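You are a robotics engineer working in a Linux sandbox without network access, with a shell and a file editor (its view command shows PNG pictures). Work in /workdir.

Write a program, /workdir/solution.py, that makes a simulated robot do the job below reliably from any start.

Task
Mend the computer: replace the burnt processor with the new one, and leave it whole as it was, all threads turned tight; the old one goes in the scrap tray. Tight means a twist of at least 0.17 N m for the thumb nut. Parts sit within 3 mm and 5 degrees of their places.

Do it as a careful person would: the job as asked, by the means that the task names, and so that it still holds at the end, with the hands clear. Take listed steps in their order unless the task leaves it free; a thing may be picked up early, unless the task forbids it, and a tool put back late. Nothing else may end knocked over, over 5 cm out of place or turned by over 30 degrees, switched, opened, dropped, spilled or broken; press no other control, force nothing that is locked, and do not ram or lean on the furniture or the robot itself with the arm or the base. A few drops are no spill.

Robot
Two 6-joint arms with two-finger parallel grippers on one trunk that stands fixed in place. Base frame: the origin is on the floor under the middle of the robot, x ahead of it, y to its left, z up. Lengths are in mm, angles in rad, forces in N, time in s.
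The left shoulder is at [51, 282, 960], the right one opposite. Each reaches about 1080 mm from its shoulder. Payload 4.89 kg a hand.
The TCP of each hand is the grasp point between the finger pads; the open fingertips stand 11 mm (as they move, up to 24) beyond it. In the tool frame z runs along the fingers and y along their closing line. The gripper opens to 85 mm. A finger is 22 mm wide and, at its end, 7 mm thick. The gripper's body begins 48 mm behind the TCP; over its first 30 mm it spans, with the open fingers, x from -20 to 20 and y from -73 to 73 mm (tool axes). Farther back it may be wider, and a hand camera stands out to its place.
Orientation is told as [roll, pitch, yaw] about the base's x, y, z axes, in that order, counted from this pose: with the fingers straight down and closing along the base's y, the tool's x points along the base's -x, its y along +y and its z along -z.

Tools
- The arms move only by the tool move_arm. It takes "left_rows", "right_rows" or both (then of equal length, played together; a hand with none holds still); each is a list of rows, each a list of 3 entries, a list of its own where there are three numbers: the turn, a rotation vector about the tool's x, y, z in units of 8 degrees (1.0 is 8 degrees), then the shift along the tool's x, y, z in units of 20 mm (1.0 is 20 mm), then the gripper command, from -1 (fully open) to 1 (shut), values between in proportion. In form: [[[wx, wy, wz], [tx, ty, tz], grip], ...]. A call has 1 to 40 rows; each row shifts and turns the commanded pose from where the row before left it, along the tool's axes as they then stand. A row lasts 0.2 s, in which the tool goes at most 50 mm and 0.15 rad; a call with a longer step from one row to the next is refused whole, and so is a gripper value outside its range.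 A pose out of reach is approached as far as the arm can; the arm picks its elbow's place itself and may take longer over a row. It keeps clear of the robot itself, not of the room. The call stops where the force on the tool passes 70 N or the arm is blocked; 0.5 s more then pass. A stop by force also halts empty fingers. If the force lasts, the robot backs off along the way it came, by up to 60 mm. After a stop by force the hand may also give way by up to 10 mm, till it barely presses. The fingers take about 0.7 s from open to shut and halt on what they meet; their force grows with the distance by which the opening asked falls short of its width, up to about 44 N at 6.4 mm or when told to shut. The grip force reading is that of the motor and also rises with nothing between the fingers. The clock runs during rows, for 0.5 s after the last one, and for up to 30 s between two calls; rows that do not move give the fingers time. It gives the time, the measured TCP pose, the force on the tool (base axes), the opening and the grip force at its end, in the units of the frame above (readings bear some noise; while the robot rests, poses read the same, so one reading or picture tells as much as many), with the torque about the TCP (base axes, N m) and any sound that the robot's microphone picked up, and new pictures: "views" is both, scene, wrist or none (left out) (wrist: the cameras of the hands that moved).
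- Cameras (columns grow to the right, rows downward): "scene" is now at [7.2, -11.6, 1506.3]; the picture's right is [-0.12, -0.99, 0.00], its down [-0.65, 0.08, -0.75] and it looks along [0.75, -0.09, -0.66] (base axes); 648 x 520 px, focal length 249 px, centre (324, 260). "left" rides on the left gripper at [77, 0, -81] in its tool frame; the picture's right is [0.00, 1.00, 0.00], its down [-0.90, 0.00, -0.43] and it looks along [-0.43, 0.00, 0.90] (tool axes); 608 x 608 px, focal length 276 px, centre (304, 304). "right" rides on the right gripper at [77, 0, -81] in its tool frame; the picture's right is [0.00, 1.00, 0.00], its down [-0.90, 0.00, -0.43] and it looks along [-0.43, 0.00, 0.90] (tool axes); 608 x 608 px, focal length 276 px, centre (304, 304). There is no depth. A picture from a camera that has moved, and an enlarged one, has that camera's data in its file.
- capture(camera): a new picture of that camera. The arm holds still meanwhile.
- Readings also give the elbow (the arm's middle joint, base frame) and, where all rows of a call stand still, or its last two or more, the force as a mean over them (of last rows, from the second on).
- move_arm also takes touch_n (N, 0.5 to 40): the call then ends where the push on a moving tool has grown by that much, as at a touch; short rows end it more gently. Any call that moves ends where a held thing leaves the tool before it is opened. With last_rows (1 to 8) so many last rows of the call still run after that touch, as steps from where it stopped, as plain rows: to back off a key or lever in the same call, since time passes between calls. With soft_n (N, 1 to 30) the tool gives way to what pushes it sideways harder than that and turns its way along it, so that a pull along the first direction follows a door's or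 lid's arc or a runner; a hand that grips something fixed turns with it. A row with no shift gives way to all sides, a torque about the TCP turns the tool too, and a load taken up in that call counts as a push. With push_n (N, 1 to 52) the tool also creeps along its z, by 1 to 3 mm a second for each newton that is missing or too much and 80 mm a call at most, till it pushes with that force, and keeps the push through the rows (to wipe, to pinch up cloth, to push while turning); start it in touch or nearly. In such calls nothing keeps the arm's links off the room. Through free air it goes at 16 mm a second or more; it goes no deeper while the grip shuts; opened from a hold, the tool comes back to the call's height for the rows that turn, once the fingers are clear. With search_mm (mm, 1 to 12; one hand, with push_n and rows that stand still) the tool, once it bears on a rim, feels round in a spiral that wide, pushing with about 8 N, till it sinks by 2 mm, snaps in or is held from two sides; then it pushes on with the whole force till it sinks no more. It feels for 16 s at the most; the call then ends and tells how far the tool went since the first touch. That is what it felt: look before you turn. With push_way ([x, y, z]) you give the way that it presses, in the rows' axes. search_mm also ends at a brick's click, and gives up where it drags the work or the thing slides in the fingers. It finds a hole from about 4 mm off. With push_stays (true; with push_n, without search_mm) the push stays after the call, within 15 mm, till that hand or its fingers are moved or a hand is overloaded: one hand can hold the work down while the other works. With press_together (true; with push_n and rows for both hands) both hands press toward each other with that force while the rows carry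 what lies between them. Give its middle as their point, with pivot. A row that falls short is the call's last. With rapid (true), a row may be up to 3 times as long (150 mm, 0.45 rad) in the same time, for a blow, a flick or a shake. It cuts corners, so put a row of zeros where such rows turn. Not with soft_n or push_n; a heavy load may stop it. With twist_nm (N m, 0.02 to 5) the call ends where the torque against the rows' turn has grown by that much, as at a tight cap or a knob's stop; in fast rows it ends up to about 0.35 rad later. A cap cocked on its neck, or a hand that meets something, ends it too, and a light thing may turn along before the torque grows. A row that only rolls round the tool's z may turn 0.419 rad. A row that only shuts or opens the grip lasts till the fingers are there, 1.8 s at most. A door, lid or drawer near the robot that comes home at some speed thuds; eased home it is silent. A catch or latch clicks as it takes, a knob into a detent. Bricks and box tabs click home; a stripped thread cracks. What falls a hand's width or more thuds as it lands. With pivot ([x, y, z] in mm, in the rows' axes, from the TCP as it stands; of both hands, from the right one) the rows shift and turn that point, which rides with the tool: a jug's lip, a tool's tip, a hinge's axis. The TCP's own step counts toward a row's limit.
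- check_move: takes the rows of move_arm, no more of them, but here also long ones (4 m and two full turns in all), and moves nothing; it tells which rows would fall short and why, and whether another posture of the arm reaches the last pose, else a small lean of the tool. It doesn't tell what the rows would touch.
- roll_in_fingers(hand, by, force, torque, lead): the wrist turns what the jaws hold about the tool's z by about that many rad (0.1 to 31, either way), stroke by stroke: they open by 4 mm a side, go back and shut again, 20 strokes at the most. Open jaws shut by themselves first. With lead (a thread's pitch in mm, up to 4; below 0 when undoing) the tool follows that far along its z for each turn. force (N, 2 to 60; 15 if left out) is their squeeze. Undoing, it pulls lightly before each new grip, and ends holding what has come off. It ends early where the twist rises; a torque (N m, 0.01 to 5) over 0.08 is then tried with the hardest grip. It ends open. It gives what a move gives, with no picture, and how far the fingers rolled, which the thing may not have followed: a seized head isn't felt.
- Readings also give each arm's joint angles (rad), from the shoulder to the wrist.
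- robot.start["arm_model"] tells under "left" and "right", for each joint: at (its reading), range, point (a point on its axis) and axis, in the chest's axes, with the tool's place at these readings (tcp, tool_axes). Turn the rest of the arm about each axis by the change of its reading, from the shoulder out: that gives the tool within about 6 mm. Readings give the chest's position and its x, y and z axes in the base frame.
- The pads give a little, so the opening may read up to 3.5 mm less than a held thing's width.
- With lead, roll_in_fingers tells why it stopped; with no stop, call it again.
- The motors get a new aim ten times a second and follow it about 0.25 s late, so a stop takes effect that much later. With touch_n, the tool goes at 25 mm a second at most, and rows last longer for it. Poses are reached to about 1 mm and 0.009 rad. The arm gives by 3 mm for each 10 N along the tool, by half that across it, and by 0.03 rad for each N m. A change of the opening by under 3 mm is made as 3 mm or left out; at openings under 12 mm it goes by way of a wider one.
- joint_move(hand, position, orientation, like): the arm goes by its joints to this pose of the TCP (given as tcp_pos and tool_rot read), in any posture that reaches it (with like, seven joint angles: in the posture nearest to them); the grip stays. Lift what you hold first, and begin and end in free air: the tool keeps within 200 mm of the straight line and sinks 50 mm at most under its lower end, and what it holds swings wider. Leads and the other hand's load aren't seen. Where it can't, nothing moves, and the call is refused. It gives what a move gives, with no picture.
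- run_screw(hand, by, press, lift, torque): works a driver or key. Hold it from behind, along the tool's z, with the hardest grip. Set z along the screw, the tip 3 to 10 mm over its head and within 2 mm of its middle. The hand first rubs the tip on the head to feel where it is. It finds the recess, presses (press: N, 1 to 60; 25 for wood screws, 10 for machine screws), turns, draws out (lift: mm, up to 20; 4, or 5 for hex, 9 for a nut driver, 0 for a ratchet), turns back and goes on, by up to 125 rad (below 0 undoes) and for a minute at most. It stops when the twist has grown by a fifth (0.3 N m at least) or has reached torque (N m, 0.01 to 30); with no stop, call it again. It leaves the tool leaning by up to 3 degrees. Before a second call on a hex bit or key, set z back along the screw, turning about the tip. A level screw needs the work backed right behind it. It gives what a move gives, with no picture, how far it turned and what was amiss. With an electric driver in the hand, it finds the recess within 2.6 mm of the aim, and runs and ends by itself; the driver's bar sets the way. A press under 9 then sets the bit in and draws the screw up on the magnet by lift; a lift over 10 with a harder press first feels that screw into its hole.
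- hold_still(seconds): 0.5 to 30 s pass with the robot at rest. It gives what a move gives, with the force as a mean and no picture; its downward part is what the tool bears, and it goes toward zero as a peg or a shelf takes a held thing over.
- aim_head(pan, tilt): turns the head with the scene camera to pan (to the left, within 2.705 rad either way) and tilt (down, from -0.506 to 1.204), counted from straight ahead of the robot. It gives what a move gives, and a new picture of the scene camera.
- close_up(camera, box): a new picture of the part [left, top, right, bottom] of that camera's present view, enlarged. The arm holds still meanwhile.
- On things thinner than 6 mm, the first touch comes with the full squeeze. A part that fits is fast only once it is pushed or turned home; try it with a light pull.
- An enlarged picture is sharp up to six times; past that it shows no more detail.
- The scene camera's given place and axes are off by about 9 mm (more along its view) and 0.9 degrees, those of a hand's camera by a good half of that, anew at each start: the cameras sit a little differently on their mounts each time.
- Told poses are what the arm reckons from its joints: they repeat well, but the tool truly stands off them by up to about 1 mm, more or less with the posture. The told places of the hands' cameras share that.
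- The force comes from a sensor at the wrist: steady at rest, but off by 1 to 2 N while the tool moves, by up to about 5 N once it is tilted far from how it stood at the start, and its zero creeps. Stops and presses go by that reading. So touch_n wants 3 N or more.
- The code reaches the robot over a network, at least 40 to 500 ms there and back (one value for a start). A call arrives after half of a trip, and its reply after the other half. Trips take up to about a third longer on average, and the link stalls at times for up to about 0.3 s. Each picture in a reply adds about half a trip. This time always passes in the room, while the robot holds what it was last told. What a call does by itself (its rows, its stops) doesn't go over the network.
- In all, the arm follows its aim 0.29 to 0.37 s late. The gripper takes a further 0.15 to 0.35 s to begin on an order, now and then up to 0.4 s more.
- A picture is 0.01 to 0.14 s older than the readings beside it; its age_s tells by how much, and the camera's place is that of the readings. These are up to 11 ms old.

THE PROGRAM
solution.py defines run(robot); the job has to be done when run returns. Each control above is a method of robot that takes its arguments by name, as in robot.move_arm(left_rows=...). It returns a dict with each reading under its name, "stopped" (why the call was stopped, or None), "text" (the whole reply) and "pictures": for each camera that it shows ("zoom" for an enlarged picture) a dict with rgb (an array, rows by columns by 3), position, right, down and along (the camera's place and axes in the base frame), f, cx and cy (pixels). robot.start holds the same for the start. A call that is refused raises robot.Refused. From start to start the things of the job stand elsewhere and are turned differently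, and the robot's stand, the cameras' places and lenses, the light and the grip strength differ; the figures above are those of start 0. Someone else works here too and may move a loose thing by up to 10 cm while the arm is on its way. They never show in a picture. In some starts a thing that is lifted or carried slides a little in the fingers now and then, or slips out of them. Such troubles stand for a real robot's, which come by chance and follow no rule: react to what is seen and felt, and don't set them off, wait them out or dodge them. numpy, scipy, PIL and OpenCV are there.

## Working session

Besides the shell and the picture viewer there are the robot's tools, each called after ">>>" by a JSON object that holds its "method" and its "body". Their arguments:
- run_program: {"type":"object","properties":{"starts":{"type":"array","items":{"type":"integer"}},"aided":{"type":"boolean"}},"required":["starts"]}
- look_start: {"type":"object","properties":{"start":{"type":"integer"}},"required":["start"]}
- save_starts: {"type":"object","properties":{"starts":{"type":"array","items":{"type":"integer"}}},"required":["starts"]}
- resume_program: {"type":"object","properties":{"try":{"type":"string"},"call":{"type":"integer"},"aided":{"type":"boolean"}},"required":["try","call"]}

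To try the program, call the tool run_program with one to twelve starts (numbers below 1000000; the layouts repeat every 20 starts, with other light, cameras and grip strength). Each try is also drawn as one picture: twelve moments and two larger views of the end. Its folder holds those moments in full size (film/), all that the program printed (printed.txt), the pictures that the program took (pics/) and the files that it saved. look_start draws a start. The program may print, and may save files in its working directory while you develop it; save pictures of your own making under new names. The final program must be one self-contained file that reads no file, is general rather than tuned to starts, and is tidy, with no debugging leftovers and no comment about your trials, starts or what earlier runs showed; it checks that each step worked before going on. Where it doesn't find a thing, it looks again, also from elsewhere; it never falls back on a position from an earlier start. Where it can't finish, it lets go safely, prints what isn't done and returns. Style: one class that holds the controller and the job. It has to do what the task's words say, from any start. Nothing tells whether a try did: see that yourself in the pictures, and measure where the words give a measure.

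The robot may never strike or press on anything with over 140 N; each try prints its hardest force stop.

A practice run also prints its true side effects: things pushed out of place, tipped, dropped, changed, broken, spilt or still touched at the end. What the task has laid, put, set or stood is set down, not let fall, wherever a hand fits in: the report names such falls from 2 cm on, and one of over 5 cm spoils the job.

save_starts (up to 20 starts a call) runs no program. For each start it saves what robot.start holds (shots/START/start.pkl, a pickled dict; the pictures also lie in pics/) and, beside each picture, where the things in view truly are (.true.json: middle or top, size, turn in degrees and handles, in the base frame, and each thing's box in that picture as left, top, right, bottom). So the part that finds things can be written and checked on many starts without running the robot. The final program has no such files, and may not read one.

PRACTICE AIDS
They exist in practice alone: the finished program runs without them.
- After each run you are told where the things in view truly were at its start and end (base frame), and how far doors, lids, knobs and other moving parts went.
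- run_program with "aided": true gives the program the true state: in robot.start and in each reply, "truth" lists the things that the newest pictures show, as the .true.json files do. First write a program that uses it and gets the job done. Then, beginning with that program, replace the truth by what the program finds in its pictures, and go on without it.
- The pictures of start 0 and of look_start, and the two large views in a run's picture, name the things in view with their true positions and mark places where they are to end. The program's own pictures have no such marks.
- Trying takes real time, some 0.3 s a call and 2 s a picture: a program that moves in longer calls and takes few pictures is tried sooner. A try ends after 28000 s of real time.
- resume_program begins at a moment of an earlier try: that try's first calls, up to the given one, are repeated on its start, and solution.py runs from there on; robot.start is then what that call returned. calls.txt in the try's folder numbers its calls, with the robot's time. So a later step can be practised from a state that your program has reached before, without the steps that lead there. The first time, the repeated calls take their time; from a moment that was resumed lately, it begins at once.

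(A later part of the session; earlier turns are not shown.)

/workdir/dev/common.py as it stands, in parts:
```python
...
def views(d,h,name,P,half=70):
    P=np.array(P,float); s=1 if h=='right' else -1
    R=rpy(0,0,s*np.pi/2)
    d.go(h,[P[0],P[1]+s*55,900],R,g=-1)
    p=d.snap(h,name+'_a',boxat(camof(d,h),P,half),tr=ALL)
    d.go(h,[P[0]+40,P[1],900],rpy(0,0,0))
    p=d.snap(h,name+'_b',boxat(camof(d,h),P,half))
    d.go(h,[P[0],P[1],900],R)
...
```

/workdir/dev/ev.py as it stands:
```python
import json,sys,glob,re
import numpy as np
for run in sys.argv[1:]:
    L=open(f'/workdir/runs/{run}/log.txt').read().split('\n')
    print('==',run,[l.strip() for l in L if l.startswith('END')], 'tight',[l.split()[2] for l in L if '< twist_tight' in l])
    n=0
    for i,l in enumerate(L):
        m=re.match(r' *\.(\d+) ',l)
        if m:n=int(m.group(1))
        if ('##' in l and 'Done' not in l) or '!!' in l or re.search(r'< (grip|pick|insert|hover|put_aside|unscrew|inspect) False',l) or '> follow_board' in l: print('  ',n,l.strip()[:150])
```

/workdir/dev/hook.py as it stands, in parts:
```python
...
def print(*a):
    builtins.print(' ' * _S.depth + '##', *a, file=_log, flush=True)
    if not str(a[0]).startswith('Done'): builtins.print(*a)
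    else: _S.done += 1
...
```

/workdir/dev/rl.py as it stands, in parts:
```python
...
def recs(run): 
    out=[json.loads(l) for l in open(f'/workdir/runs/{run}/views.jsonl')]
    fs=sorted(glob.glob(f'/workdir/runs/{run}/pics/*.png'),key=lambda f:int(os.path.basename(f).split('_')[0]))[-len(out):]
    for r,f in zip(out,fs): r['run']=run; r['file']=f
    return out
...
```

```bash
cd /workdir; cat dev/hook.py; cat dev/drop.py; cat dev/mk.py; cat dev/rl.py; cat dev/ctx.py; cat dev/c1.py; cat dev/c3.py; ls runs | tail -30
```

```text
# ---- development wrapper
import builtins, json as _json, time as _time, traceback as _tb
_log = open('log.txt', 'w'); _views = open('views.jsonl', 'w'); _states = open('states.jsonl', 'w'); _S = SimpleNamespace(done=0, n=0, depth=0, truth=[], org=None, t=0, w0=_time.time())
def print(*a):
    builtins.print(' ' * _S.depth + '##', *a, file=_log, flush=True)
    if not str(a[0]).startswith('Done'): builtins.print(*a)
    else: _S.done += 1
def _w(*a): builtins.print(' ' * _S.depth + ' '.join(map(str, a)), file=_log, flush=True)
def _kn(k): return k.name + ('' if k.body[2, 2] > 0.5 else '_over' if k.body[2, 2] < -0.5 else '_side')
def _dump(j):
    L = lambda a: None if a is None else np.asarray(a).tolist()
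    _states.write(_json.dumps(dict(n=_S.n, done=_S.done, org=L(_S.org), hand=j.hand, opening=j.opening, seat=L(j.seat), stands=L(j.stands), **{k: {h: L(v) for h, v in getattr(j, k).items()} for k in ('aim', 'base', 'mount')},
        sight={h: L(v) for h, v in j.sight.items()}, lens={h: (v.f, L(v.centre)) for h, v in j.lens.items()}, things=[([k is t.kind for k in t.kinds].index(True), L(t.pose), L(t.home), bool(t.fallen)) for t in j.things])) + '\n'); _states.flush()
def _restore(robot, st):
    A = lambda a: None if a is None else np.array(a)
    pic = lambda h: dict(rgb=np.zeros((608, 608, 3)), f=st['lens'][h][0], cx=st['lens'][h][1][0], cy=st['lens'][h][1][1], position=[0, 0, 0], right=[1, 0, 0], down=[0, 1, 0], along=[0, 0, 1])
    robot.start = dict(robot.hold_still(seconds=0.5), pictures={h: pic(h) for h in SIDES})
    j = Job(robot); _S.org = A(st['org']); _S.done = st['done']
    j.hand, j.opening, j.seat, j.stands = st['hand'], {h: min(v, 85.0) for h, v in st['opening'].items()}, A(st['seat']), list(A(st['stands']))
    for k in ('base', 'mount') + ('aim',) * ('aim' in st): setattr(j, k, {h: A(v) for h, v in st[k].items()})
    if 'sight' in st: j.sight = {h: tuple(A(v)) for h, v in st['sight'].items()}
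    else:
        def placed(pic):
            v = j.view_of(pic); v.pose = j.where() @ j.mount[j.hand]; return v
        j.placed = placed
    for t, (k, p, h, f) in zip(j.things, st['things']): t.kind, t.pose, t.home, t.fallen = t.kinds[k], A(p), A(h), f
    return j
def _f(x):
    if isinstance(x, np.ndarray) and x.shape == (4, 4):
        l = np.degrees(lean_of(x)); return '[%.1f %.1f %.1f y%.1f l%.1f,%.1f]' % (*x[:3, 3], np.degrees(yaw_of(x)), l[0], l[1])
    if isinstance(x, SimpleNamespace) and hasattr(x, 'support'): return '<%s %s %.2f>' % (_kn(x.kind), _f(x.pose), x.support)
    if isinstance(x, SimpleNamespace) and hasattr(x, 'edges'): return _kn(x)
    if isinstance(x, SimpleNamespace): return getattr(x, 'name', 'v%s' % getattr(x, 'n', ''))
    if callable(x): return x.__name__
    if isinstance(x, (float, np.floating)): return '%.2f' % x
    if isinstance(x, (tuple, list)): return '(' + ','.join(map(_f, x)) + ')' if len(x) < 5 else '(..%d)' % len(x)
    if isinstance(x, np.ndarray): return str(np.round(x, 1).tolist())
    if hasattr(x, '__next__'): return 'gen'
    return str(x)
_TN = {'mainboard': 'mainboard', 'scrap tray': 'scrap tray', 'new processor': 'new proc', 'burnt processor': 'burnt', 'cooler': 'copper', 'fan': 'fan', 'clamp bar': 'bar', 'first nut': 'nut', 'second nut': 'nut'}
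def _tr(thing, pose=None):
    pose = thing.pose if pose is None else pose
    c = [t for t in _S.truth if _TN.get(thing.name, '??') in t['name'] and 'centre' in t]
    if not c or _S.org is None or pose is None: return ''
    t = min(c, key=lambda t: norm(np.array(t['centre']) - _S.org - pose[:3, 3]))
    return 'TRUE[%.1f %.1f %.0f..%.0f y%.0f t%s]' % (*(np.array(t['centre']) - _S.org)[:2], *(np.array(t['foot_top_z']) - 749), t['yaw'] + 90, t['tilt'])
class _Proxy:
    def __init__(s, r):
        s._r = r; s.start = r.start; s.Refused = r.Refused
        for t in r.start.get('truth', []):
            if 'work board' in t['name']: _S.org = np.array([t['centre'][0] + 0.4, t['centre'][1], 749])
    def __getattr__(s, name):
        def call(**k):
            _S.n += 1
            r = getattr(s._r, name)(**k)
            if r.get('pictures'): _S.truth = r.get('truth') or []
            for t in _S.truth:
                if 'work board' in t['name'] and _S.org is None: _S.org = np.array([t['centre'][0] + 0.4, t['centre'][1], 749])
            _S.t = r.get('t', _S.t)
            if name == 'move_arm':
                h = 'left' if 'left_rows' in k else 'right'
                _w('.%d t%.0f %s n%d %s p%s r%s F%s Tz%s o%s %s' % (_S.n, _S.t, h[0], len(k[h + '_rows']), {a: b for a, b in k.items() if 'rows' not in a} or '', r[h + '_tcp_pos'], r[h + '_tool_rot'], r[h + '_ft_force'], r[h + '_wrist_torque'][2], r[h + '_opening'], (r['stopped'] or '')[11:90]))
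                for x in r['text'].split('\n'):
                    if not x.startswith(('left_', 'right_', 't:', 'chest', 'head pan', 'stopped', 'stops so', 'truth')) and 'joints allow' not in x: _w('!! ' + x[:200])
            return r
        return call
def _wrap(name):
    f = getattr(Job, name)
    def g(self, *a, **k):
        quiet = name in ('recognise', 'refine', 'has_colours', 'plan', 'turned_to_mark', 'fix_on_grid', 'capture', 'close_up', 'check_hold', 'confirm', 'find_mat', 'lower')
        if name == 'locate' and self.load is None and self.tray.pose is not None: _dump(self)
        if not quiet: _w('>', name, *map(_f, a))
        _S.depth += 1
        try: r = f(self, *a, **k)
        finally: _S.depth -= 1
        extra = ''
        if name in ('capture', 'close_up'):
            r.n = _S.n
            _views.write(_json.dumps(dict(n=_S.n, what=name, hand=self.hand, kind=_kn(a[0]) if a else None, guess=a[1].tolist() if a else None, pose=r.pose.tolist(), f=r.f, centre=r.centre.tolist(), where=self.where().tolist(), load=self.load and self.load.name, truth=_S.truth, org=None if _S.org is None else _S.org.tolist(), caller=_tb.extract_stack()[-2].name)) + '\n'); _views.flush()
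        if name in ('inspect', 'confirm'): extra = _kn(a[0].kind) + _f(a[0].pose) + _tr(a[0])
        if name == 'check_hold' and self.load: extra = 'hold ' + _f(self.hold) + ' at ' + _f(self.where() @ self.hold) + _tr(self.load, self.where() @ self.hold)
        if name == 'grip' and r: extra = 'hold ' + _f(self.hold)
        if name == 'calibrate': extra = 'base ' + _f(self.base[a[0]]) + ' mount ' + _f(self.mount[a[0]][:3, 3])
        if name == 'fix_on_grid': extra = _f(twist_of(inv(self.where() @ self.mount[self.hand]) @ a[0].pose) * (1, 1, 1, 200, 200, 200))
        if name == 'refine': extra = _f([v for v in a[0]]) + _kn(a[1])
        if name == 'lower': extra = 'at ' + _f(self.where()) + ' goal ' + _f(a[0])
        if name == 'read_socket': extra = _f(self.seat)
        if name == 'has_colours' and (r or a[1].f < 330): return r
        if name == 'calibrate': _w('<', name, len(r), extra); return r
        _w('<', name, _f(r), extra)
        return r
    setattr(Job, name, g)
for _n in 'find_mat calibrate fix_on_grid capture close_up refine has_colours turned_to_mark inspect confirm search locate plan grip pick check_hold hover touch_down feel_in lower put_aside insert unscrew run_down twist_tight read_socket follow_board into_tray turn_up recognise'.split():
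    if hasattr(Job, _n): _wrap(_n)
_STATE, _script = None, None
def run(robot):
    try:
        if _STATE: _S.n = _STATE['n']
        j = _restore(_Proxy(robot), _STATE) if _STATE else Job(_Proxy(robot))
        if _script: _script(j)
        else:
            if _STATE:
                steps = j.steps()[_STATE['done']:]; j.steps = lambda: steps
            j.run()
    except Exception:
        _w(_tb.format_exc()); builtins.print(_tb.format_exc()[-600:])
    _w('END t', _S.t, 'wall', _time.time() - _S.w0)
_P_DROP, _MAX_DROPS = 0.2, 3
def _script(j):
    rng = np.random.default_rng(int(abs(sum(j.robot.start['left_tcp_pos']) + 7 * sum(j.robot.start['right_tcp_pos'])) * 10) + int(j.lens['left'].f * 100))
    real, drops = j.play, []
    def play(rows, **limits):
        names = [f.name for f in _tb.extract_stack()]
        if j.load and 'travel' in names and len(rows) > 4 and not limits and len(drops) < _MAX_DROPS and all(j.load is not d for d in drops) and rng.random() < _P_DROP * (0.4 if j.load.kind is COOLER else 1):
            drops.append(j.load)
            k = int(rng.integers(4, len(rows) + 1))
            wide = 1 - 2 * (2 * j.load.kind.size[0] + 9) / 85
            rows = [[r[0], r[1], wide if i >= k - 4 else r[2]] for i, r in enumerate(rows[:k])]
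            _w('## TEST DROP', j.load.name, 'row', k)
            j.state = j.robot.move_arm(**{j.hand + '_rows': rows})
            j.state = j.robot.move_arm(**{j.hand + '_rows': [[[0, 0, 0], [0, 0, 0], wide]]})
            return real([j.row()]) or 'stopped'
        return real(rows, **limits)
    j.play = play
    j.run()
"""mk.py [script.py|-] [run call]"""
import sys,json,py_compile
s=open('/workdir/dev/main.py').read()+open('/workdir/dev/hook.py').read()
if len(sys.argv)>1 and sys.argv[1]!='-': s+='\n'+open(sys.argv[1]).read()
if len(sys.argv)>3:
    sts=[json.loads(l) for l in open(f'/workdir/runs/{sys.argv[2]}/states.jsonl')]
    st=[x for x in sts if x['n']<=int(sys.argv[3])][-1]; print('resume at call',st['n'],'done',st['done'])
    s+='\n_STATE = '+repr(st)+'\n'
open('/workdir/solution.py','w').write(s); py_compile.compile('/workdir/solution.py',cfile='/tmp/x.pyc',doraise=True); print('built')
import sys,time,json,glob,pickle,os; sys.path.insert(0,'/workdir/dev')
import numpy as np, cv2
from PIL import Image
import main as M
from types import SimpleNamespace as NS
from numpy.linalg import inv,norm
np.set_printoptions(suppress=True,linewidth=200)
J=M.Job.__new__(M.Job)
KIND={k.name:k for k in(M.NUT,M.BAR,M.FAN,M.COOLER,M.CHIP,M.TRAY,M.SOCKET,M.BOARD)}
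def recs(run): 
    out=[json.loads(l) for l in open(f'/workdir/runs/{run}/views.jsonl')]
    fs=sorted(glob.glob(f'/workdir/runs/{run}/pics/*.png'),key=lambda f:int(os.path.basename(f).split('_')[0]))[-len(out):]
    for r,f in zip(out,fs): r['run']=run; r['file']=f
    return out
def pfile(r): return r['file']
def view(r):
    return NS(rgb=np.array(Image.open(pfile(r)).convert('RGB'),np.float32),pose=np.array(r['pose']),f=r['f'],centre=np.array(r['centre']),n=r['n'],r=r)
def rec(run,n): return [r for r in recs(run) if r['n']==n][0]
def tw(p): l=np.degrees(M.lean_of(p)); return np.round(np.r_[p[:3,3],l[:2],np.degrees(M.yaw_of(p))],2)
def draw(v,k,pose):
    im=np.ascontiguousarray(v.rgb.astype(np.uint8)); t=J.trace(v,k,pose,0.6); m=J.misses(t,pose)
    for u in J.pixels(v,M.carried(pose,J.outline(v,k,pose)[0])): cv2.circle(im,tuple(np.round((u-.5)*16).astype(int).tolist()),16,(255,0,255),-1,cv2.LINE_AA,4)
    for u in t.spots[abs(m)<.35]: cv2.circle(im,tuple(np.round((u-.5)*16).astype(int).tolist()),20,(0,255,255),-1,cv2.LINE_AA,4)
    return im
def sheet(ims,cols=4,w=470,labels=None):
    ims=[cv2.resize(np.asarray(i,np.uint8),(w,w),interpolation=cv2.INTER_AREA) for i in ims]
    for i,l in zip(ims,labels or []): cv2.putText(i,str(l),(4,16),0,0.5,(255,255,0),1,cv2.LINE_AA)
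    cols=min(cols,len(ims))
    while len(ims)%cols: ims.append(0*ims[0])
    Image.fromarray(np.vstack([np.hstack(ims[i:i+cols]) for i in range(0,len(ims),cols)])).save('/tmp/m.png')
import sys,re
run,lo,hi=sys.argv[1],int(sys.argv[2]),int(sys.argv[3]); n=0; last=None
skip=('refine','has_colours','close_up','turned_to','confirm False','> inspect','< locate','< pick','> pick','< plan') if '-v' not in sys.argv else ()
if '-q' in sys.argv: skip+=('recognise',)
for l in open(f'/workdir/runs/{run}/log.txt'):
    m=re.match(r' *\.(\d+) ',l) or re.search(r'(?:close_up|capture) v(\d+)',l)
    if m:n=int(m.group(1))
    if '-q' in sys.argv and re.match(r' *\.(\d+) ',l): continue
    if lo<=n<=hi and l!=last and not any(s in l for s in skip): print((('%d'%n if '-q' in sys.argv else '')+re.sub(r'\((right|left) hand\): the force on the tool changed.*','TOUCH',l.rstrip()))[:170])
    last=l
exec(open('/workdir/dev/rl.py').read())
def kn(k): return k.name + ('' if k.body[2, 2] > 0.5 else '_over' if k.body[2, 2] < -0.5 else '_side')
def fresh():
    j=M.Job.__new__(M.Job)
    j.board, j.tray = M.item('mainboard', M.BOARD), M.item('scrap tray', M.TRAY)
    j.new, j.burnt = M.item('new processor', *M.CHIPS), M.item('burnt processor', *M.CHIPS)
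    j.nuts = [M.item('first nut', *M.NUTS), M.item('second nut', *M.NUTS)]
    j.stack = [M.item('cooler', M.COOLER), M.item('fan', *M.FANS), M.item('clamp bar', *M.BARS)] + j.nuts
    j.parts = [j.new, j.burnt] + j.stack
    j.things = [j.board, j.tray] + j.parts
    j.load=None
    return j
if __name__=='__main__':
  R={r['n']:r for r in recs('015_start0')}
  for name,ns in (('nut_side',(289,291,293,295)),('nut_over',(330,332,334,336)),('nut_side',(354,356,358,360)),('nut',(390,392,394,396)),
                ('fan_side',(416,418,420,422)),('fan_over',(452,454,456,458)),('fan_side',(477,479,481,483)),('fan',(513,515,517,519))):
    print('==',name)
    j=fresh(); th=j.nuts[0] if 'nut' in name else j.stack[1]
    last=None
    for n in ns:
        th.kind=th.kinds[0]; th.fallen=True
        v=view(R[n]); g=np.array(R[n]['guess']); g=M.flat((g[0,3]+5,g[1,3]-7,0),0.3)
        t0=time.time(); found=j.recognise(th,v,M.sighting(th.kind,g))
        print(n,'%.1fs'%(time.time()-t0),[(kn(s.kind),tw(s.pose).tolist(),round(s.support,2)) for s in found])
        if last and found+last[1]:
            for s in found+last[1]:
                p,sup=j.refine([last[0],v],s.kind,s.pose); print('     pair',kn(s.kind),tw(p),round(sup,2))
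        last=(v,found)
exec(open('/workdir/dev/c1.py').read().split("if __name__")[0])
R={r['n']:r for r in recs('019_start0')}
for n in (332,334,336,338,340,356,358,360,362,364):
    j=fresh(); th=j.new; th.fallen=True
    v=view(R[n]); g=np.array(R[n]['guess']); g=M.flat((g[0,3]+5,g[1,3]-7,17),0.3)
    t0=time.time(); found=j.recognise(th,v,M.sighting(th.kind,g))
    print(n,'%.1fs'%(time.time()-t0),[(kn(s.kind),tw(s.pose).tolist(),round(s.support,2)) for s in found])
018_start0
019_start0
020_start11
020_start12
020_start13
020_start14
020_start15
020_start16
020_start17
020_start18
020_start19
020_start29
020_start6
020_start9
021_start19
022_start19
023_start11
024_start15
025_start20
025_start21
025_start22
025_start23
025_start24
025_start25
025_start26
025_start27
025_start30
025_start31
025_start32
025_start35
```

```bash
cd /workdir; grep -n "TEST DROP\|## " runs/025_start35/log.txt | head -30; python3 dev/ev.py 025_start35 | head -40; cat dev/show.py; cat dev/reg.py
```

```text
144:## Done: find the computer, the new processor and the tray
230:## Done: take off the second nut
315:## Done: take off the first nut
350:  ## TEST DROP clamp bar row 7
354:  ## The clamp bar has slipped out of the fingers.
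493:## Done: take off the clamp bar
529:  ## TEST DROP fan row 4
533:  ## The fan has slipped out of the fingers.
1860: ## Looking for the fan.
2351:## Stopped, as the fan could not be taken off.
2352:## Not done: take off the fan; take off the cooler; scrap the burnt processor; read the mark of the socket; fit the new processor; put back the cooler; put back the fan; put back the clamp bar; put back the first nut; put back the second nut; tighten the first nut; tighten the second nut; see that the burnt processor is still in the tray
== 025_start35 ['END t 1041.0 wall 1664.2613713741302'] tight []
   187 ## TEST DROP clamp bar row 7
   190 ## The clamp bar has slipped out of the fingers.
   191 < hover False
   191 < put_aside False
   204 < grip False
   204 < pick False
   236 ## TEST DROP fan row 4
   239 ## The fan has slipped out of the fingers.
   240 < hover False
   240 < put_aside False
   249 < grip False
   249 < pick False
   256 < grip False
   256 < pick False
   264 < grip False
   264 < pick False
   272 < grip False
   272 < pick False
   285 < grip False
   285 < pick False
   300 < grip False
   300 < pick False
   309 < grip False
   309 < pick False
   320 < inspect False fan_side[-71.9 77.8 -1.9 y0.3 l0.0,0.0]TRUE[-60.4 10.0 56..82 y-6 t13]
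   320 ## Looking for the fan.
   333 < grip False
   333 < pick False
   346 < grip False
   346 < pick False
   356 < grip False
   356 < pick False
   363 < grip False
   363 < pick False
   363 ## Stopped, as the fan could not be taken off.
   363 ## Not done: take off the fan; take off the cooler; scrap the burnt processor; read the mark of the socket; fit the new processor; put back the cooler
exec(open('/workdir/dev/rl.py').read())
run=sys.argv[1]; ns=[int(a) for a in sys.argv[2:]]
fs=[rec(run,n)['file'] for n in ns]
sheet([np.array(Image.open(f).convert('RGB')) for f in fs],4 if len(ns)>3 else 3,400 if len(ns)>3 else 560,ns)
"""reg.py RUN... : replay inspect on recorded pictures"""
exec(open('/workdir/dev/c1.py').read().split("if __name__")[0])
ALL={kn(k):k for k in M.NUTS+M.FANS+M.CHIPS+M.BARS+(M.COOLER,M.TRAY,M.SOCKET,M.BOARD)}
TN={'nut':'nut','bar':'bar','fan':'fan','cooler':'copper','tray':'scrap tray','chip':'processor'}
def truth(r,name,pose):
    c=[t for t in r['truth'] if TN.get(name,'??') in t['name'] and 'centre' in t]
    if not c or r['org'] is None: return None
    t=min(c,key=lambda t:norm(np.array(t['centre'])-r['org']-pose[:3,3])); return t
def groups(run):
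    out=[]
    for r in recs(run):
        if r['caller']!='inspect': out.append([]); continue
        if out and out[-1] and out[-1][-1]['kind'].split('_')[0]==r['kind'].split('_')[0] and norm(np.array(out[-1][-1]['guess'])[:2,3]-np.array(r['guess'])[:2,3])<45: out[-1].append(r)
        else: out.append([r])
    return [g for g in out if g]
def replay(g,fallen=False,guess=None,verbose=False):
    j=fresh(); k=ALL[g[0]['kind']]; gp=np.array(g[0]['guess']) if guess is None else guess
    t=truth(g[-1],k.name,gp)
    th={'nut':j.nuts[0],'bar':j.stack[2],'fan':j.stack[1],'cooler':j.stack[0],'tray':j.tray,'board':j.board,'socket':M.item('socket',M.SOCKET),
        'chip':j.new if (t and 'new' in t['name']) or (not t and not 236<g[0]['n']<268) else j.burnt}[k.name]
    th.fallen=fallen and th in j.parts
    it=iter(g); cur=[None]
    def vantage(*a):
        cur[0]=next(it,None); return cur[0] is not None
    j.vantage=vantage; j.close_up=lambda *a: view(cur[0])
    if verbose:
        old=j.confirm; orec=j.recognise
        def rec_(a,b,c):
            r=orec(a,b,c); print('   rec',b.n,[(kn(s.kind),tw(s.pose).round(1).tolist(),round(float(s.support),2)) for s in r]); return r
        def conf(a,ss,l):
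            for s in M.likeliest(ss)[:5]: print('      ',kn(s.kind),tw(s.pose),round(s.support,2),round(s.odds,2),[v.n for v in s.views])
            return old(a,ss,l)
        j.confirm=conf; j.recognise=rec_
    sup=[0]; old2=j.confirm
    def c2(a,ss,l):
        if ss: sup[0]=M.likeliest(ss)[0].support
        return old2(a,ss,l)
    j.confirm=c2
    t0=time.time(); ok=j.inspect(th,M.sighting(th.kinds[0] if guess is not None else k,gp),len(g)); dt=time.time()-t0
    err=None
    if ok:
        t=truth(g[-1],k.name,th.pose)
        if t: err=np.r_[M.carried(th.pose,(0,0,th.kind.size[2]/2))[:2]-(np.array(t['centre'])-g[-1]['org'])[:2],th.pose[2,3]-(t['foot_top_z'][0]-749)]
    return ok,th,sup[0],err,dt,t
if __name__=='__main__':
    fallen='-f' in sys.argv
    for run in [a for a in sys.argv[1:] if a[0]!='-']:
        sups={}
        for g in groups(run):
            ok,th,sup,err,dt,t=replay(g,fallen)
            if ok: sups.setdefault(th.kind.name,[]).append(round(float(sup),2))
            if not ok or sup<0.68 or (err is not None and (abs(err[:2]).max()>1.6 or abs(err[2])>1.5 and th is not None and th.kind.name!='tray')) or norm(M.lean_of(th.pose))>0 or th.kind is not th.kinds[0]:
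                print(run,[r['n'] for r in g],th.name,ok,kn(th.kind),None if th.pose is None else tw(th.pose),round(sup,2),None if err is None else err.round(1),'%.1fs'%dt, t and t['tilt'],flush=True)
        print(run,{k:(min(v),np.median(v)) for k,v in sups.items()},flush=True)
```

```bash
cd /workdir; python3 dev/ev.py 025_start25 | head -40; python3 dev/ev.py 025_start26 | head -20; python3 dev/ev.py 025_start22 025_start24 025_start20 025_start32 | cut -c1-200 | head -60
```

```text
== 025_start25 ['END t 2760.1 wall 3957.4850690364838'] tight []
   209 ## The fan has slipped out of the fingers.
   210 < hover False
   210 < put_aside False
   349 < grip False
   349 < pick False
   354 < inspect False bar[-69.8 -185.5 0.0 y0.1 l0.0,0.0]TRUE[3.6 -182.0 0..6 y12 t0]
   354 ## Looking for the clamp bar.
   455 ## TEST DROP second nut row 29
   457 !! heard: thud, thud
   458 ## The second nut has slipped out of the fingers.
   459 < hover False
   459 < insert False
   465 > follow_board
   481 < inspect False nut_side[-39.0 -6.4 1.6 y2.8 l0.0,0.0]TRUE[-60.4 43.0 75..90 y92 t0]
   481 ## Looking for the second nut.
   500 < inspect False nut_side[-39.0 -6.4 1.6 y2.8 l0.0,0.0]TRUE[-60.4 43.0 75..90 y92 t0]
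   512 < inspect False nut_side[-39.0 -6.4 1.6 y2.8 l0.0,0.0]TRUE[-60.4 43.0 75..90 y92 t0]
   524 < grip False
   524 < pick False
   536 < inspect False nut_side[43.1 -41.8 1.5 y-90.1 l1.1,-5.4]TRUE[-60.4 43.0 75..90 y92 t0]
   536 ## Looking for the second nut.
   558 < inspect False nut_side[43.1 -41.8 1.5 y-90.1 l1.1,-5.4]TRUE[-60.4 43.0 75..90 y92 t0]
   569 < grip False
   569 < pick False
   584 < grip False
   584 < pick False
   591 < grip False
   591 < pick False
   599 < grip False
   599 < pick False
   611 < inspect False nut_side[39.8 -48.5 3.9 y-89.4 l0.0,0.0]TRUE[-60.4 43.0 75..90 y92 t0]
   611 ## Looking for the second nut.
   631 < inspect False nut_side[39.8 -48.5 3.9 y-89.4 l0.0,0.0]TRUE[-60.4 43.0 75..90 y92 t0]
   642 < grip False
   642 < pick False
   654 < grip False
   654 < pick False
   668 < grip False
   668 < pick False
== 025_start26 ['END t 704.2 wall 1149.3674359321594'] tight []
   112 ## TEST DROP second nut row 11
   115 ## The second nut has slipped out of the fingers.
   116 < hover False
   116 < put_aside False
   262 ## TEST DROP burnt processor row 10
   265 ## The burnt processor has slipped out of the fingers.
   266 < hover False
   277 < grip False
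   277 < pick False
   288 < grip False
   288 < pick False
   299 < grip False
   299 < pick False
   310 < grip False
   310 < pick False
   321 < grip False
   321 < pick False
   332 < grip False
   332 < pick False
== 025_start22 ['END t 952.6 wall 1565.9689223766327'] tight []
   204 ## TEST DROP fan row 7
   207 ## The fan has slipped out of the fingers.
   208 < hover False
   208 < put_aside False
   311 !! the left tool went since the first touch: [-0.8, -1.3, 0.0]
   471 ## TEST DROP second nut row 24
   474 ## The second nut has slipped out of the fingers.
   475 < hover False
   475 < insert False
   479 ## Stopped, as the second nut is out of reach.
   479 ## Not done: put back the second nut; tighten the first nut; tighten the second nut; see that the burnt processor is still in the tray
== 025_start24 ['END t 497.2 wall 818.6493833065033'] tight []
   164 ## TEST DROP first nut row 4
   167 ## The first nut has slipped out of the fingers.
   168 < hover False
   168 < put_aside False
   179 < inspect False nut[-74.6 60.3 97.0 y114.5 l-0.2,0.1]TRUE[-193.4 212.0 -13..18 y212 t90]
   179 ## Looking for the first nut.
   191 ## Stopped, as the first nut is out of reach.
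   191 ## Not done: take off the first nut; take off the clamp bar; take off the fan; take off the cooler; scrap the burnt processor; read the mark of the so
== 025_start20 ['END t 872.6 wall 1418.5691509246826'] tight []
   241 ## TEST DROP burnt processor row 5
   244 ## The burnt processor has slipped out of the fingers.
   245 < hover False
   260 < inspect False chip[7.5 -79.0 62.9 y-37.4 l0.1,-0.2]TRUE[-21.4 -64.0 16..55 y90 t64]
   260 ## Looking for the burnt processor.
   280 < grip False
   280 < pick False
   295 < grip False
   295 < pick False
   309 < grip False
   309 < pick False
   324 < grip False
   324 < pick False
   338 < grip False
   338 < pick False
   353 < grip False
   353 < pick False
   367 < grip False
   367 < pick False
   381 < grip False
   381 < pick False
   396 < grip False
   396 < pick False
   410 < grip False
   410 < pick False
   424 < grip False
   424 < pick False
   424 ## Stopped, as the burnt processor could not be put in the tray.
   424 ## Not done: scrap the burnt processor; read the mark of the socket; fit the new processor; put back the cooler; put back the fan; put back the clamp 
== 025_start32 ['END t 1282.8 wall 2115.317572116852'] tight ['0.28', '0.29']
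   208 ## The fan has slipped out of the fingers.
   209 < hover False
   209 < put_aside False
   262 ## TEST DROP burnt processor row 11
   265 ## The burnt processor has slipped out of the fingers.
   266 < hover False
   296 ## TEST DROP new processor row 9
   299 ## The new processor has slipped out of the fingers.
```

```bash
cd /workdir; python3 dev/ctx.py 025_start35 240 266 | head -90; python3 - <<'E'
exec(open('/workdir/dev/rl.py').read())
print([(r['n'],r['caller']) for r in recs('025_start35') if 238<r['n']<275])
E
```

```text
  .240 t528 r n1  p[726.4, -25.1, 856.0] r[-0.002, -0.005, 1.568] F[-0.4, -0.1, 0.3] Tz0.01 o61.6
 < hover False
< put_aside False
> locate fan
  .241 t529 r n1  p[726.4, -25.2, 871.0] r[-0.002, -0.005, 1.568] F[-0.3, 0.4, -0.4] Tz0.01 o61.6
  .242 t531 r n4  p[726.2, 1.1, 940.3] r[-0.002, -0.003, 1.568] F[0.0, 0.4, -0.1] Tz0.02 o61.6
  < recognise (<fan_side [-55.7 83.9 0.0 y179.9 l0.0,0.0] 0.78>)
  .244 t538 r n23  p[759.0, -61.9, 896.1] r[-0.002, 0.0, -1.571] F[0.0, 0.5, 0.6] Tz0.0 o61.6
  < recognise (<fan_side [-57.2 78.0 0.0 y-1.1 l0.0,0.0] 0.63>,<fan_side [-45.1 85.0 16.0 y-0.4 l0.0,0.0] 0.68>,<fan_side [-45.1 85.0 16.0 y-0.3 l0.0,0.0] 0.69>,<fan_side
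  .246 t548 r n8  p[760.7, -65.3, 898.1] r[0.19, -0.059, -0.791] F[0.4, 0.1, 0.4] Tz0.04 o61.6
  < recognise (<fan_side [-65.6 83.0 55.8 y0.1 l0.0,0.0] 0.72>,<fan_side [-55.5 83.0 55.8 y0.2 l0.0,0.0] 0.70>)
  < confirm True fan_side[-57.3 76.8 -3.9 y-0.5 l0.0,0.0]TRUE[-60.4 10.0 56..82 y-6 t13]
 < inspect True fan_side[-57.3 76.8 -3.9 y-0.5 l0.0,0.0]TRUE[-60.4 10.0 56..82 y-6 t13]
 > grip fan right [0.0 3.1 36.2 y-90.0 l-8.6,0.0] None
  .248 t562 r n8  p[757.3, -40.1, 845.9] r[0.002, -0.148, -1.579] F[-0.3, 0.4, 0.0] Tz0.02 o61.6
  .249 t563 r n3 {'touch_n': 6} p[757.3, -40.7, 831.3] r[0.002, -0.148, -1.579] F[-0.7, 0.3, 0.0] Tz0.05 o61.6
 < grip False
> locate fan
  .251 t565 r n1  p[757.0, -40.9, 845.8] r[0.002, -0.147, -1.579] F[-0.6, 0.5, -0.6] Tz0.03 o61.6
  .252 t567 r n3  p[756.6, -70.1, 894.0] r[0.004, -0.005, -1.567] F[-0.3, 0.7, -0.2] Tz0.01 o61.6
  < recognise (<fan_side [-54.2 85.7 23.2 y0.2 l0.0,0.0] 0.69>,<fan_side [-46.0 83.8 16.0 y-0.0 l0.0,0.0] 0.62>,<fan_side [-45.1 86.1 24.5 y-0.2 l0.0,0.0] 0.67>,<fan_side
  .254 t577 r n12  p[795.1, -36.6, 914.5] r[0.0, 0.0, -0.002] F[0.1, -0.1, -0.4] Tz0.02 o61.6
  < recognise (<fan_side [-50.2 69.7 16.0 y-179.8 l0.0,0.0] 0.62>,<fan_side [11.0 60.7 37.3 y179.5 l-0.1,-6.3] 0.74>,<fan_side [-30.1 86.2 80.7 y180.0 l0.0,0.0] 0.74>)
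  < confirm True fan_side[-27.8 86.1 74.8 y-179.8 l0.0,0.0]TRUE[-60.4 10.0 56..82 y-6 t13]
 < inspect True fan_side[-27.8 86.1 74.8 y-179.8 l0.0,0.0]TRUE[-60.4 10.0 56..82 y-6 t13]
 > grip fan right [0.0 0.0 34.8 y-90.0 l0.0,0.0] None
  .256 t588 r n12  p[786.5, -34.6, 908.5] r[0.001, 0.0, 1.576] F[0.2, 0.2, 0.1] Tz0.04 o61.6
 < grip False
> locate fan
  .258 t590 r n3  p[786.7, -7.6, 972.7] r[0.001, 0.002, 1.574] F[0.4, 0.3, -0.3] Tz0.01 o61.6
  < recognise (<fan_side [-11.4 69.5 55.8 y-0.1 l0.0,0.0] 0.68>)
  .260 t601 r n23  p[802.7, -77.2, 954.3] r[0.002, 0.004, -1.574] F[-0.1, 0.5, 0.5] Tz0.01 o61.6
  < recognise (<fan_side [-5.9 81.3 28.7 y0.1 l0.0,0.0] 0.68>,<fan_side [-7.0 83.2 39.7 y0.1 l0.0,0.0] 0.69>)
  .262 t611 r n13  p[811.0, -60.0, 956.8] r[0.092, -0.182, -0.009] F[0.7, 0.1, 0.4] Tz0.03 o61.6
  < recognise (<fan_side [-35.8 73.7 57.6 y1.8 l6.8,24.2] 0.79>)
  < confirm True fan_side[-6.3 81.1 27.1 y0.0 l0.0,0.0]TRUE[-60.4 10.0 56..82 y-6 t13]
 < inspect True fan_side[-6.3 81.1 27.1 y0.0 l0.0,0.0]TRUE[-60.4 10.0 56..82 y-6 t13]
 > grip fan right [0.0 0.0 34.8 y-90.0 l0.0,0.0] None
  .264 t621 r n13  p[808.6, -38.9, 861.1] r[-0.003, -0.004, -1.571] F[-0.5, -0.2, 0.5] Tz0.02 o61.6
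 < grip False
> locate fan
  .266 t623 r n3  p[807.7, -65.7, 924.8] r[-0.002, -0.002, -1.571] F[0.1, 0.6, -0.2] Tz-0.01 o61.6
[(243, 'inspect'), (245, 'inspect'), (247, 'inspect'), (250, 'is_still_there'), (253, 'inspect'), (255, 'inspect'), (257, 'is_still_there'), (259, 'inspect'), (261, 'inspect'), (263, 'inspect'), (265, 'is_still_there'), (267, 'inspect'), (269, 'inspect'), (271, 'inspect'), (273, 'is_still_there')]
```

```bash
cd /workdir; python3 dev/show.py 025_start35 243 245 247 253 255 259 261 263
```

```text
(no output)
```

View /tmp/m.png

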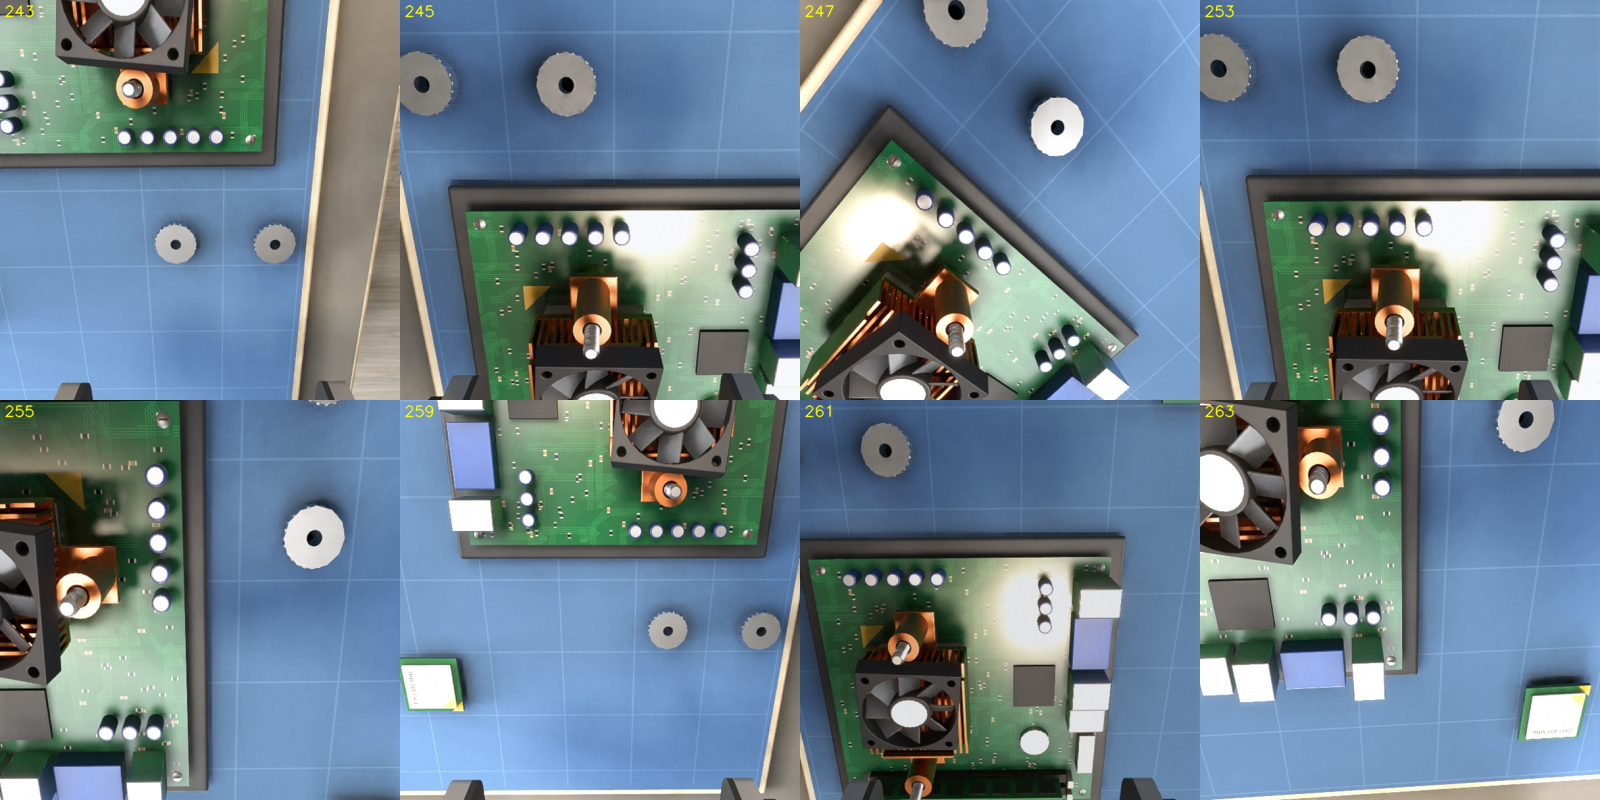

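```bash
cd /workdir; for f in runs/*/log.txt; do python3 - "$f" <<'E'
import sys,re
f=sys.argv[1]; L=open(f).read().split('\n')
for i,l in enumerate(L):
    if 'slipped out' in l and not any('TEST DROP' in x for x in L[max(0,i-8):i]):
        prev=[x.strip() for x in L[max(0,i-4):i] if x.strip().startswith('.')]
        nxt=[x.strip() for x in L[i:i+80] if 'TRUE' in x][:1]
        print(f.split('/')[1],l.strip(),'|',[p[:150] for p in prev[-2:-1]],'|',[n[:140] for n in nxt])
E
done
```

```text
011_start0 ## The new processor has slipped out of the fingers. | ['.353 t573 r n9  p[754.0, -118.9, 870.7] r[0.002, -0.005, 1.578] F[-0.2, 0.0, -1.0] Tz-0.03 o36.4'] | []
014_start11 ## The burnt processor has slipped out of the fingers. | ['.249 t568 r n12  p[959.6, -159.4, 817.9] r[-0.002, -0.192, 0.0] F[-0.3, 0.0, 0.5] Tz0.0 o3.9 row 12 (right hand): the held thing left the tool; the co'] | []
014_start6 ## The first nut has slipped out of the fingers. | ['.171 t411 r n23  p[744.1, 110.0, 822.7] r[-0.002, 0.0, 0.007] F[0.0, -0.5, -0.1] Tz0.01 o0.0 row 23 (right hand): the held thing left the tool; the co'] | []
014_start9 ## The second nut has slipped out of the fingers. | ['.114 t285 r n22  p[712.7, -7.8, 877.2] r[-0.002, 0.005, 1.19] F[0.1, -0.2, 0.0] Tz-0.01 o0.0 row 14 (right hand): the held thing left the tool; the co'] | []
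014_start9 ## The second nut has slipped out of the fingers. | ['.151 t361 r n9  p[684.8, 59.5, 826.0] r[-0.007, -0.007, -0.78] F[0.2, -0.9, -0.1] Tz-0.01 o0.0 row 9 (right hand): the held thing left the tool; the c'] | []
014_start9 ## The burnt processor has slipped out of the fingers. | [".307 t710 r n2 {'touch_n': 6} p[916.8, -259.9, 816.1] r[-0.004, 0.001, 0.005] F[-0.5, -0.4, -0.4] Tz-0.01 o0.0 row 1 (right hand): the held thing left"] | []
014_start9 ## The second nut has slipped out of the fingers. | ['.533 t1200 r n13  p[695.2, -144.7, 850.4] r[0.174, 0.403, 1.581] F[0.7, 25.3, 35.5] Tz0.02 o25.2'] | []
014_start9 ## The second nut has slipped out of the fingers. | ['.550 t1233 r n1  p[714.9, -58.4, 881.1] r[-0.01, -0.002, 3.122] F[1.3, -1.2, -15.5] Tz-0.06 o24.1'] | []
014_start9 ## The second nut has slipped out of the fingers. | [".566 t1267 r n1 {'touch_n': 6} p[711.7, -56.0, 882.2] r[-0.002, -0.003, 3.133] F[-8.6, 4.8, -7.6] Tz-0.07 o24.1"] | []
014_start9 ## The second nut has slipped out of the fingers. | ['.582 t1300 r n23  p[713.7, -57.2, 880.9] r[0.009, -0.005, 3.124] F[0.3, -0.4, -0.8] Tz0.0 o0.0 row 23 (right hand): the held thing left the tool; the '] | []
014_start9 ## The second nut has slipped out of the fingers. | ['.613 t1368 r n22  p[730.0, -126.1, 881.8] r[0.009, 0.009, 3.037] F[0.2, -0.5, -0.9] Tz-0.02 o0.0 row 22 (right hand): the held thing left the tool; th'] | []
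014_start9 ## The second nut has slipped out of the fingers. | ['.674 t1483 r n35  p[788.8, -187.9, 867.5] r[0.009, -0.384, 0.684] F[-0.6, -0.6, -1.6] Tz-0.04 o0.0 row 18 (right hand): the held thing left the tool; '] | []
014_start9 ## The second nut has slipped out of the fingers. | ['.688 t1515 r n34  p[750.2, -174.3, 877.2] r[0.0, 0.012, 2.958] F[0.3, 0.0, -0.9] Tz-0.01 o0.0 row 34 (right hand): the held thing left the tool; the c'] | []
014_start9 ## The second nut has slipped out of the fingers. | ['.721 t1588 r n39  p[783.3, -229.1, 882.2] r[-0.012, 0.004, 1.998] F[0.3, -0.1, -0.6] Tz-0.04 o0.0 row 33 (right hand): the held thing left the tool; t'] | []
014_start9 ## The second nut has slipped out of the fingers. | ['.745 t1632 r n1  p[787.2, -241.6, 884.0] r[-0.04, 0.108, 2.857] F[0.9, -0.4, -0.5] Tz-0.02 o0.0 row 1 (right hand): the held thing left the tool; the '] | []
020_start19 ## The fan has slipped out of the fingers. | ['.405 t721 l n8  p[701.9, 168.6, 820.9] r[-0.002, 0.004, -1.569] F[0.2, -0.3, 1.1] Tz0.0 o7.6 row 1 (left hand): the held thing left the tool; the comm'] | ['< confirm False fan[-112.9 188.1 45.4 y-0.0 l0.0,0.0]TRUE[-114.4 191.0 0..12 y0 t0]']
025_start21 ## The burnt processor has slipped out of the fingers. | ['.245 t510 r n12  p[839.3, -120.4, 831.8] r[0.0, -0.005, 0.745] F[-0.2, 0.0, -0.2] Tz0.01 o0.0 row 7 (right hand): the held thing left the tool; the co'] | ['< confirm False tray[100.2 -189.8 0.0 y-0.0 l0.0,0.0]TRUE[99.6 -190.0 0..22 y0 t0]']
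025_start25 ## The fan has slipped out of the fingers. | ['.208 t480 l n5  p[759.2, 210.2, 829.2] r[-0.005, -0.001, -1.571] F[-0.1, 0.5, 0.3] Tz0.02 o38.8 row 5 (left hand): the held thing left the tool; the c'] | ['< confirm False fan[-55.7 129.8 53.6 y-0.1 l-0.1,0.2]TRUE[-45.4 115.0 0..12 y-1 t0]']
025_start27 ## The burnt processor has slipped out of the fingers. | ['.251 t469 r n3  p[754.8, 30.1, 865.2] r[0.003, -0.003, -1.569] F[-0.2, -0.2, 0.0] Tz0.01 o28.7 row 3 (right hand): the held thing left the tool; the c'] | ['< confirm False tray[100.0 -189.9 0.0 y0.2 l0.0,0.0]TRUE[99.6 -190.0 0..22 y0 t0]']
025_start31 ## The cooler has slipped out of the fingers. | ['.225 t444 r n8  p[809.7, -132.2, 832.3] r[-0.004, 0.003, 1.581] F[-0.6, 0.3, -0.1] Tz0.0 o0.0 row 8 (right hand): the held thing left the tool; the co'] | ['< confirm False cooler[-54.6 -162.7 53.5 y0.4 l-0.2,-0.1]TRUE[-138.4 -155.0 0..56 y124 t90]']
025_start32 ## The fan has slipped out of the fingers. | ['.207 t413 r n8  p[712.3, 76.1, 823.1] r[0.004, 0.006, 1.573] F[0.2, 0.5, 0.3] Tz-0.01 o20.8 row 7 (right hand): the held thing left the tool; the comm'] | ['< confirm False fan[-102.9 146.9 46.2 y0.0 l-0.2,0.1]TRUE[-89.4 103.0 8..28 y-3 t9]']
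```

```bash
cd /workdir; python3 dev/ctx.py 025_start25 455 570 -q | cut -c1-190 | head -90
```

```text
455  ## TEST DROP second nut row 29
457  !! heard: thud, thud
458  ## The second nut has slipped out of the fingers.
459 < hover False
459< insert False
459> locate second nut
466  < confirm True nut_side[-39.0 -6.4 1.6 y2.8 l0.0,0.0]TRUE[-60.4 43.0 75..90 y92 t0]
466 < inspect True nut_side[-39.0 -6.4 1.6 y2.8 l0.0,0.0]TRUE[-60.4 43.0 75..90 y92 t0]
466> follow_board
466 > locate mainboard
470   < confirm True board[-59.9 0.9 0.0 y-0.0 l0.0,0.0]TRUE[-35.4 -9.0 0..85 y0 t0]
470  < inspect True board[-59.9 0.9 0.0 y-0.0 l0.0,0.0]TRUE[-35.4 -9.0 0..85 y0 t0]
470< follow_board None
470> locate second nut
482 < inspect False nut_side[-39.0 -6.4 1.6 y2.8 l0.0,0.0]TRUE[-60.4 43.0 75..90 y92 t0]
482 ## Looking for the second nut.
482 > search second nut gen 0.05 (0)
484  < capture v484
486  < capture v486
488  < capture v488
491  < capture v491
501  < inspect False nut_side[-39.0 -6.4 1.6 y2.8 l0.0,0.0]TRUE[-60.4 43.0 75..90 y92 t0]
513  < inspect False nut_side[-39.0 -6.4 1.6 y2.8 l0.0,0.0]TRUE[-60.4 43.0 75..90 y92 t0]
522   < confirm True nut_side[43.1 -41.8 1.5 y-90.1 l1.1,-5.4]TRUE[-60.4 43.0 75..90 y92 t0]
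522  < inspect True nut_side[43.1 -41.8 1.5 y-90.1 l1.1,-5.4]TRUE[-60.4 43.0 75..90 y92 t0]
522 < search True
522> turn_up second nut
522  > grip second nut left [0.0 0.0 24.7 y-90.0 l0.0,0.0] None
525  < grip False
525< turn_up None
525> locate second nut
537 < inspect False nut_side[43.1 -41.8 1.5 y-90.1 l1.1,-5.4]TRUE[-60.4 43.0 75..90 y92 t0]
537 ## Looking for the second nut.
537 > search second nut gen -1.57 (0)
539  < capture v539
542  < capture v542
544  < capture v544
547  < capture v547
549  < capture v549
559  < inspect False nut_side[43.1 -41.8 1.5 y-90.1 l1.1,-5.4]TRUE[-60.4 43.0 75..90 y92 t0]
567   < confirm True nut_side[17.2 -78.4 16.0 y-6.4 l0.0,0.0]TRUE[-60.4 43.0 75..90 y92 t0]
567  < inspect True nut_side[17.2 -78.4 16.0 y-6.4 l0.0,0.0]TRUE[-60.4 43.0 75..90 y92 t0]
567 < search True
567> turn_up second nut
567  > grip second nut right [-0.0 -3.5 26.0 y90.0 l8.6,-0.0] None
570  < grip False
570< turn_up None
570> locate second nut
```

```bash
cd /workdir; python3 dev/ctx.py 025_start20 258 282 -v | cut -c1-200 | grep -v "has_col" | tail -32; python3 - <<'E'
import json
print(json.loads(open('/workdir/runs/025_start20/views.jsonl').readlines()[60])['truth'][:3])
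E
```

```text
    < refine <chip_over [-114.8 -178.0 19.1 y0.1 l0.0,0.0] 0.75> (v274)chip_over
    < refine <chip_over [-118.2 -177.6 16.0 y-2.1 l0.0,0.0] 0.47> (v274)chip_over
    < refine <chip_over [-114.8 -193.7 19.1 y0.1 l0.0,0.0] 0.75> (v274)chip_over
   < recognise (<chip_over [-113.2 -178.9 4.0 y0.1 l0.0,0.0] 0.75>,<chip [-110.4 -202.1 -0.5 y2.4 l-16.0,-10.1] 0.68>,<chip_over [-114.8 -178.0 19.1 y0.1 l0.0,0.0] 0.75>)
   < refine <chip_over [-113.0 -193.3 4.0 y0.1 l0.0,0.0] 0.54> (v272,v274)chip_over
   < refine <chip_over [-103.9 -194.6 6.1 y-0.5 l-2.9,6.4] 0.75> (v272,v274)chip_over
   < refine <chip [-111.7 -167.2 0.0 y0.0 l0.0,0.0] 0.25> (v272,v274)chip
   < refine <chip_over [-112.7 -178.9 4.0 y0.1 l0.0,0.0] 0.52> (v274,v272)chip_over
   < refine <chip [-110.3 -197.7 11.9 y0.4 l0.0,0.0] 0.53> (v274,v272)chip
   < refine <chip_over [-114.7 -178.0 19.2 y0.2 l0.0,0.0] 0.73> (v274,v272)chip_over
   < confirm True chip_over[-114.7 -178.0 19.2 y0.2 l0.0,0.0]TRUE[-21.4 -64.0 16..55 y90 t64]
  < inspect True chip_over[-114.7 -178.0 19.2 y0.2 l0.0,0.0]TRUE[-21.4 -64.0 16..55 y90 t64]
 < search True
< locate None
< plan (right,[0.0 0.0 22.1 y-90.0 l0.0,0.0])
> pick burnt processor right [0.0 0.0 22.1 y-90.0 l0.0,0.0]
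 > grip burnt processor right [0.0 0.0 22.1 y-90.0 l0.0,0.0] None
  .275 t563 r n3  p[699.7, -297.0, 821.0] r[0.0, 0.002, -1.569] F[0.5, 0.4, 0.2] Tz0.02 o51.6
  .276 t564 r n2 {'touch_n': 6} p[699.8, -297.4, 811.4] r[0.0, 0.003, -1.569] F[-0.2, 0.1, -0.3] Tz0.01 o51.6
  < close_up v277
  < refine <chip_over [-114.9 -178.9 20.0 y0.2 l0.0,0.0] 0.73> (v274,v272,v277)chip_over
  < confirm True chip_over[-114.9 -178.9 20.0 y0.2 l0.0,0.0]TRUE[-21.4 -64.0 16..55 y90 t64]
  .278 t566 r n2 {'touch_n': 6} p[699.7, -298.1, 808.6] r[0.0, 0.003, -1.571] F[-0.7, 0.4, 0.2] Tz0.02 o51.6
   .279 t567 r n7 {'touch_n': 4.0} p[699.8, -298.1, 800.4] r[0.002, 0.002, -1.569] F[-1.8, 0.3, 1.3] Tz0.02 o52.1 row 6 TOUCH
   .280 t569 r n4 {'touch_n': 4.0} p[699.8, -298.0, 800.5] r[0.002, 0.002, -1.571] F[-1.1, 0.9, 1.9] Tz0.02 o51.6 row 3 TOUCH
  < lower 8.44 at [-115.1 -178.4 50.5 y-90.1 l0.1,-0.1] goal [-114.9 -178.9 42.1 y-89.8 l0.0,0.0]
 < grip False
< pick False
> locate scrap tray
 > inspect scrap tray scrap tray 2
  .281 t570 r n2  p[699.6, -298.0, 820.9] r[0.0, 0.003, -1.569] F[0.5, 0.2, -0.4] Tz0.01 o51.6
  .282 t572 r n9  p[914.7, -336.2, 870.3] r[-0.002, 0.003, -1.569] F[-0.3, 0.5, -0.1] Tz0.01 o51.6
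[{'name': 'new processor', 'centre': [905.0, 50.0, 760.0], 'size': [40.0, 40.0, 6.0], 'yaw': -90.0, 'tilt': 0, 'foot_top_z': [757.0, 763.0]}, {'name': 'copper cooler', 'centre': [700.0, -305.0, 768.0], 'size': [100.0, 56.0, 38.0], 'yaw': -90.0, 'tilt': 0, 'foot_top_z': [749.0, 787.0]}, {'name': 'cooler fan', 'centre': [699.0, 70.0, 755.0], 'size': [50.0, 50.0, 12.0], 'yaw': -90.0, 'tilt': 0, 'foot_top_z': [749.0, 761.0]}]
```

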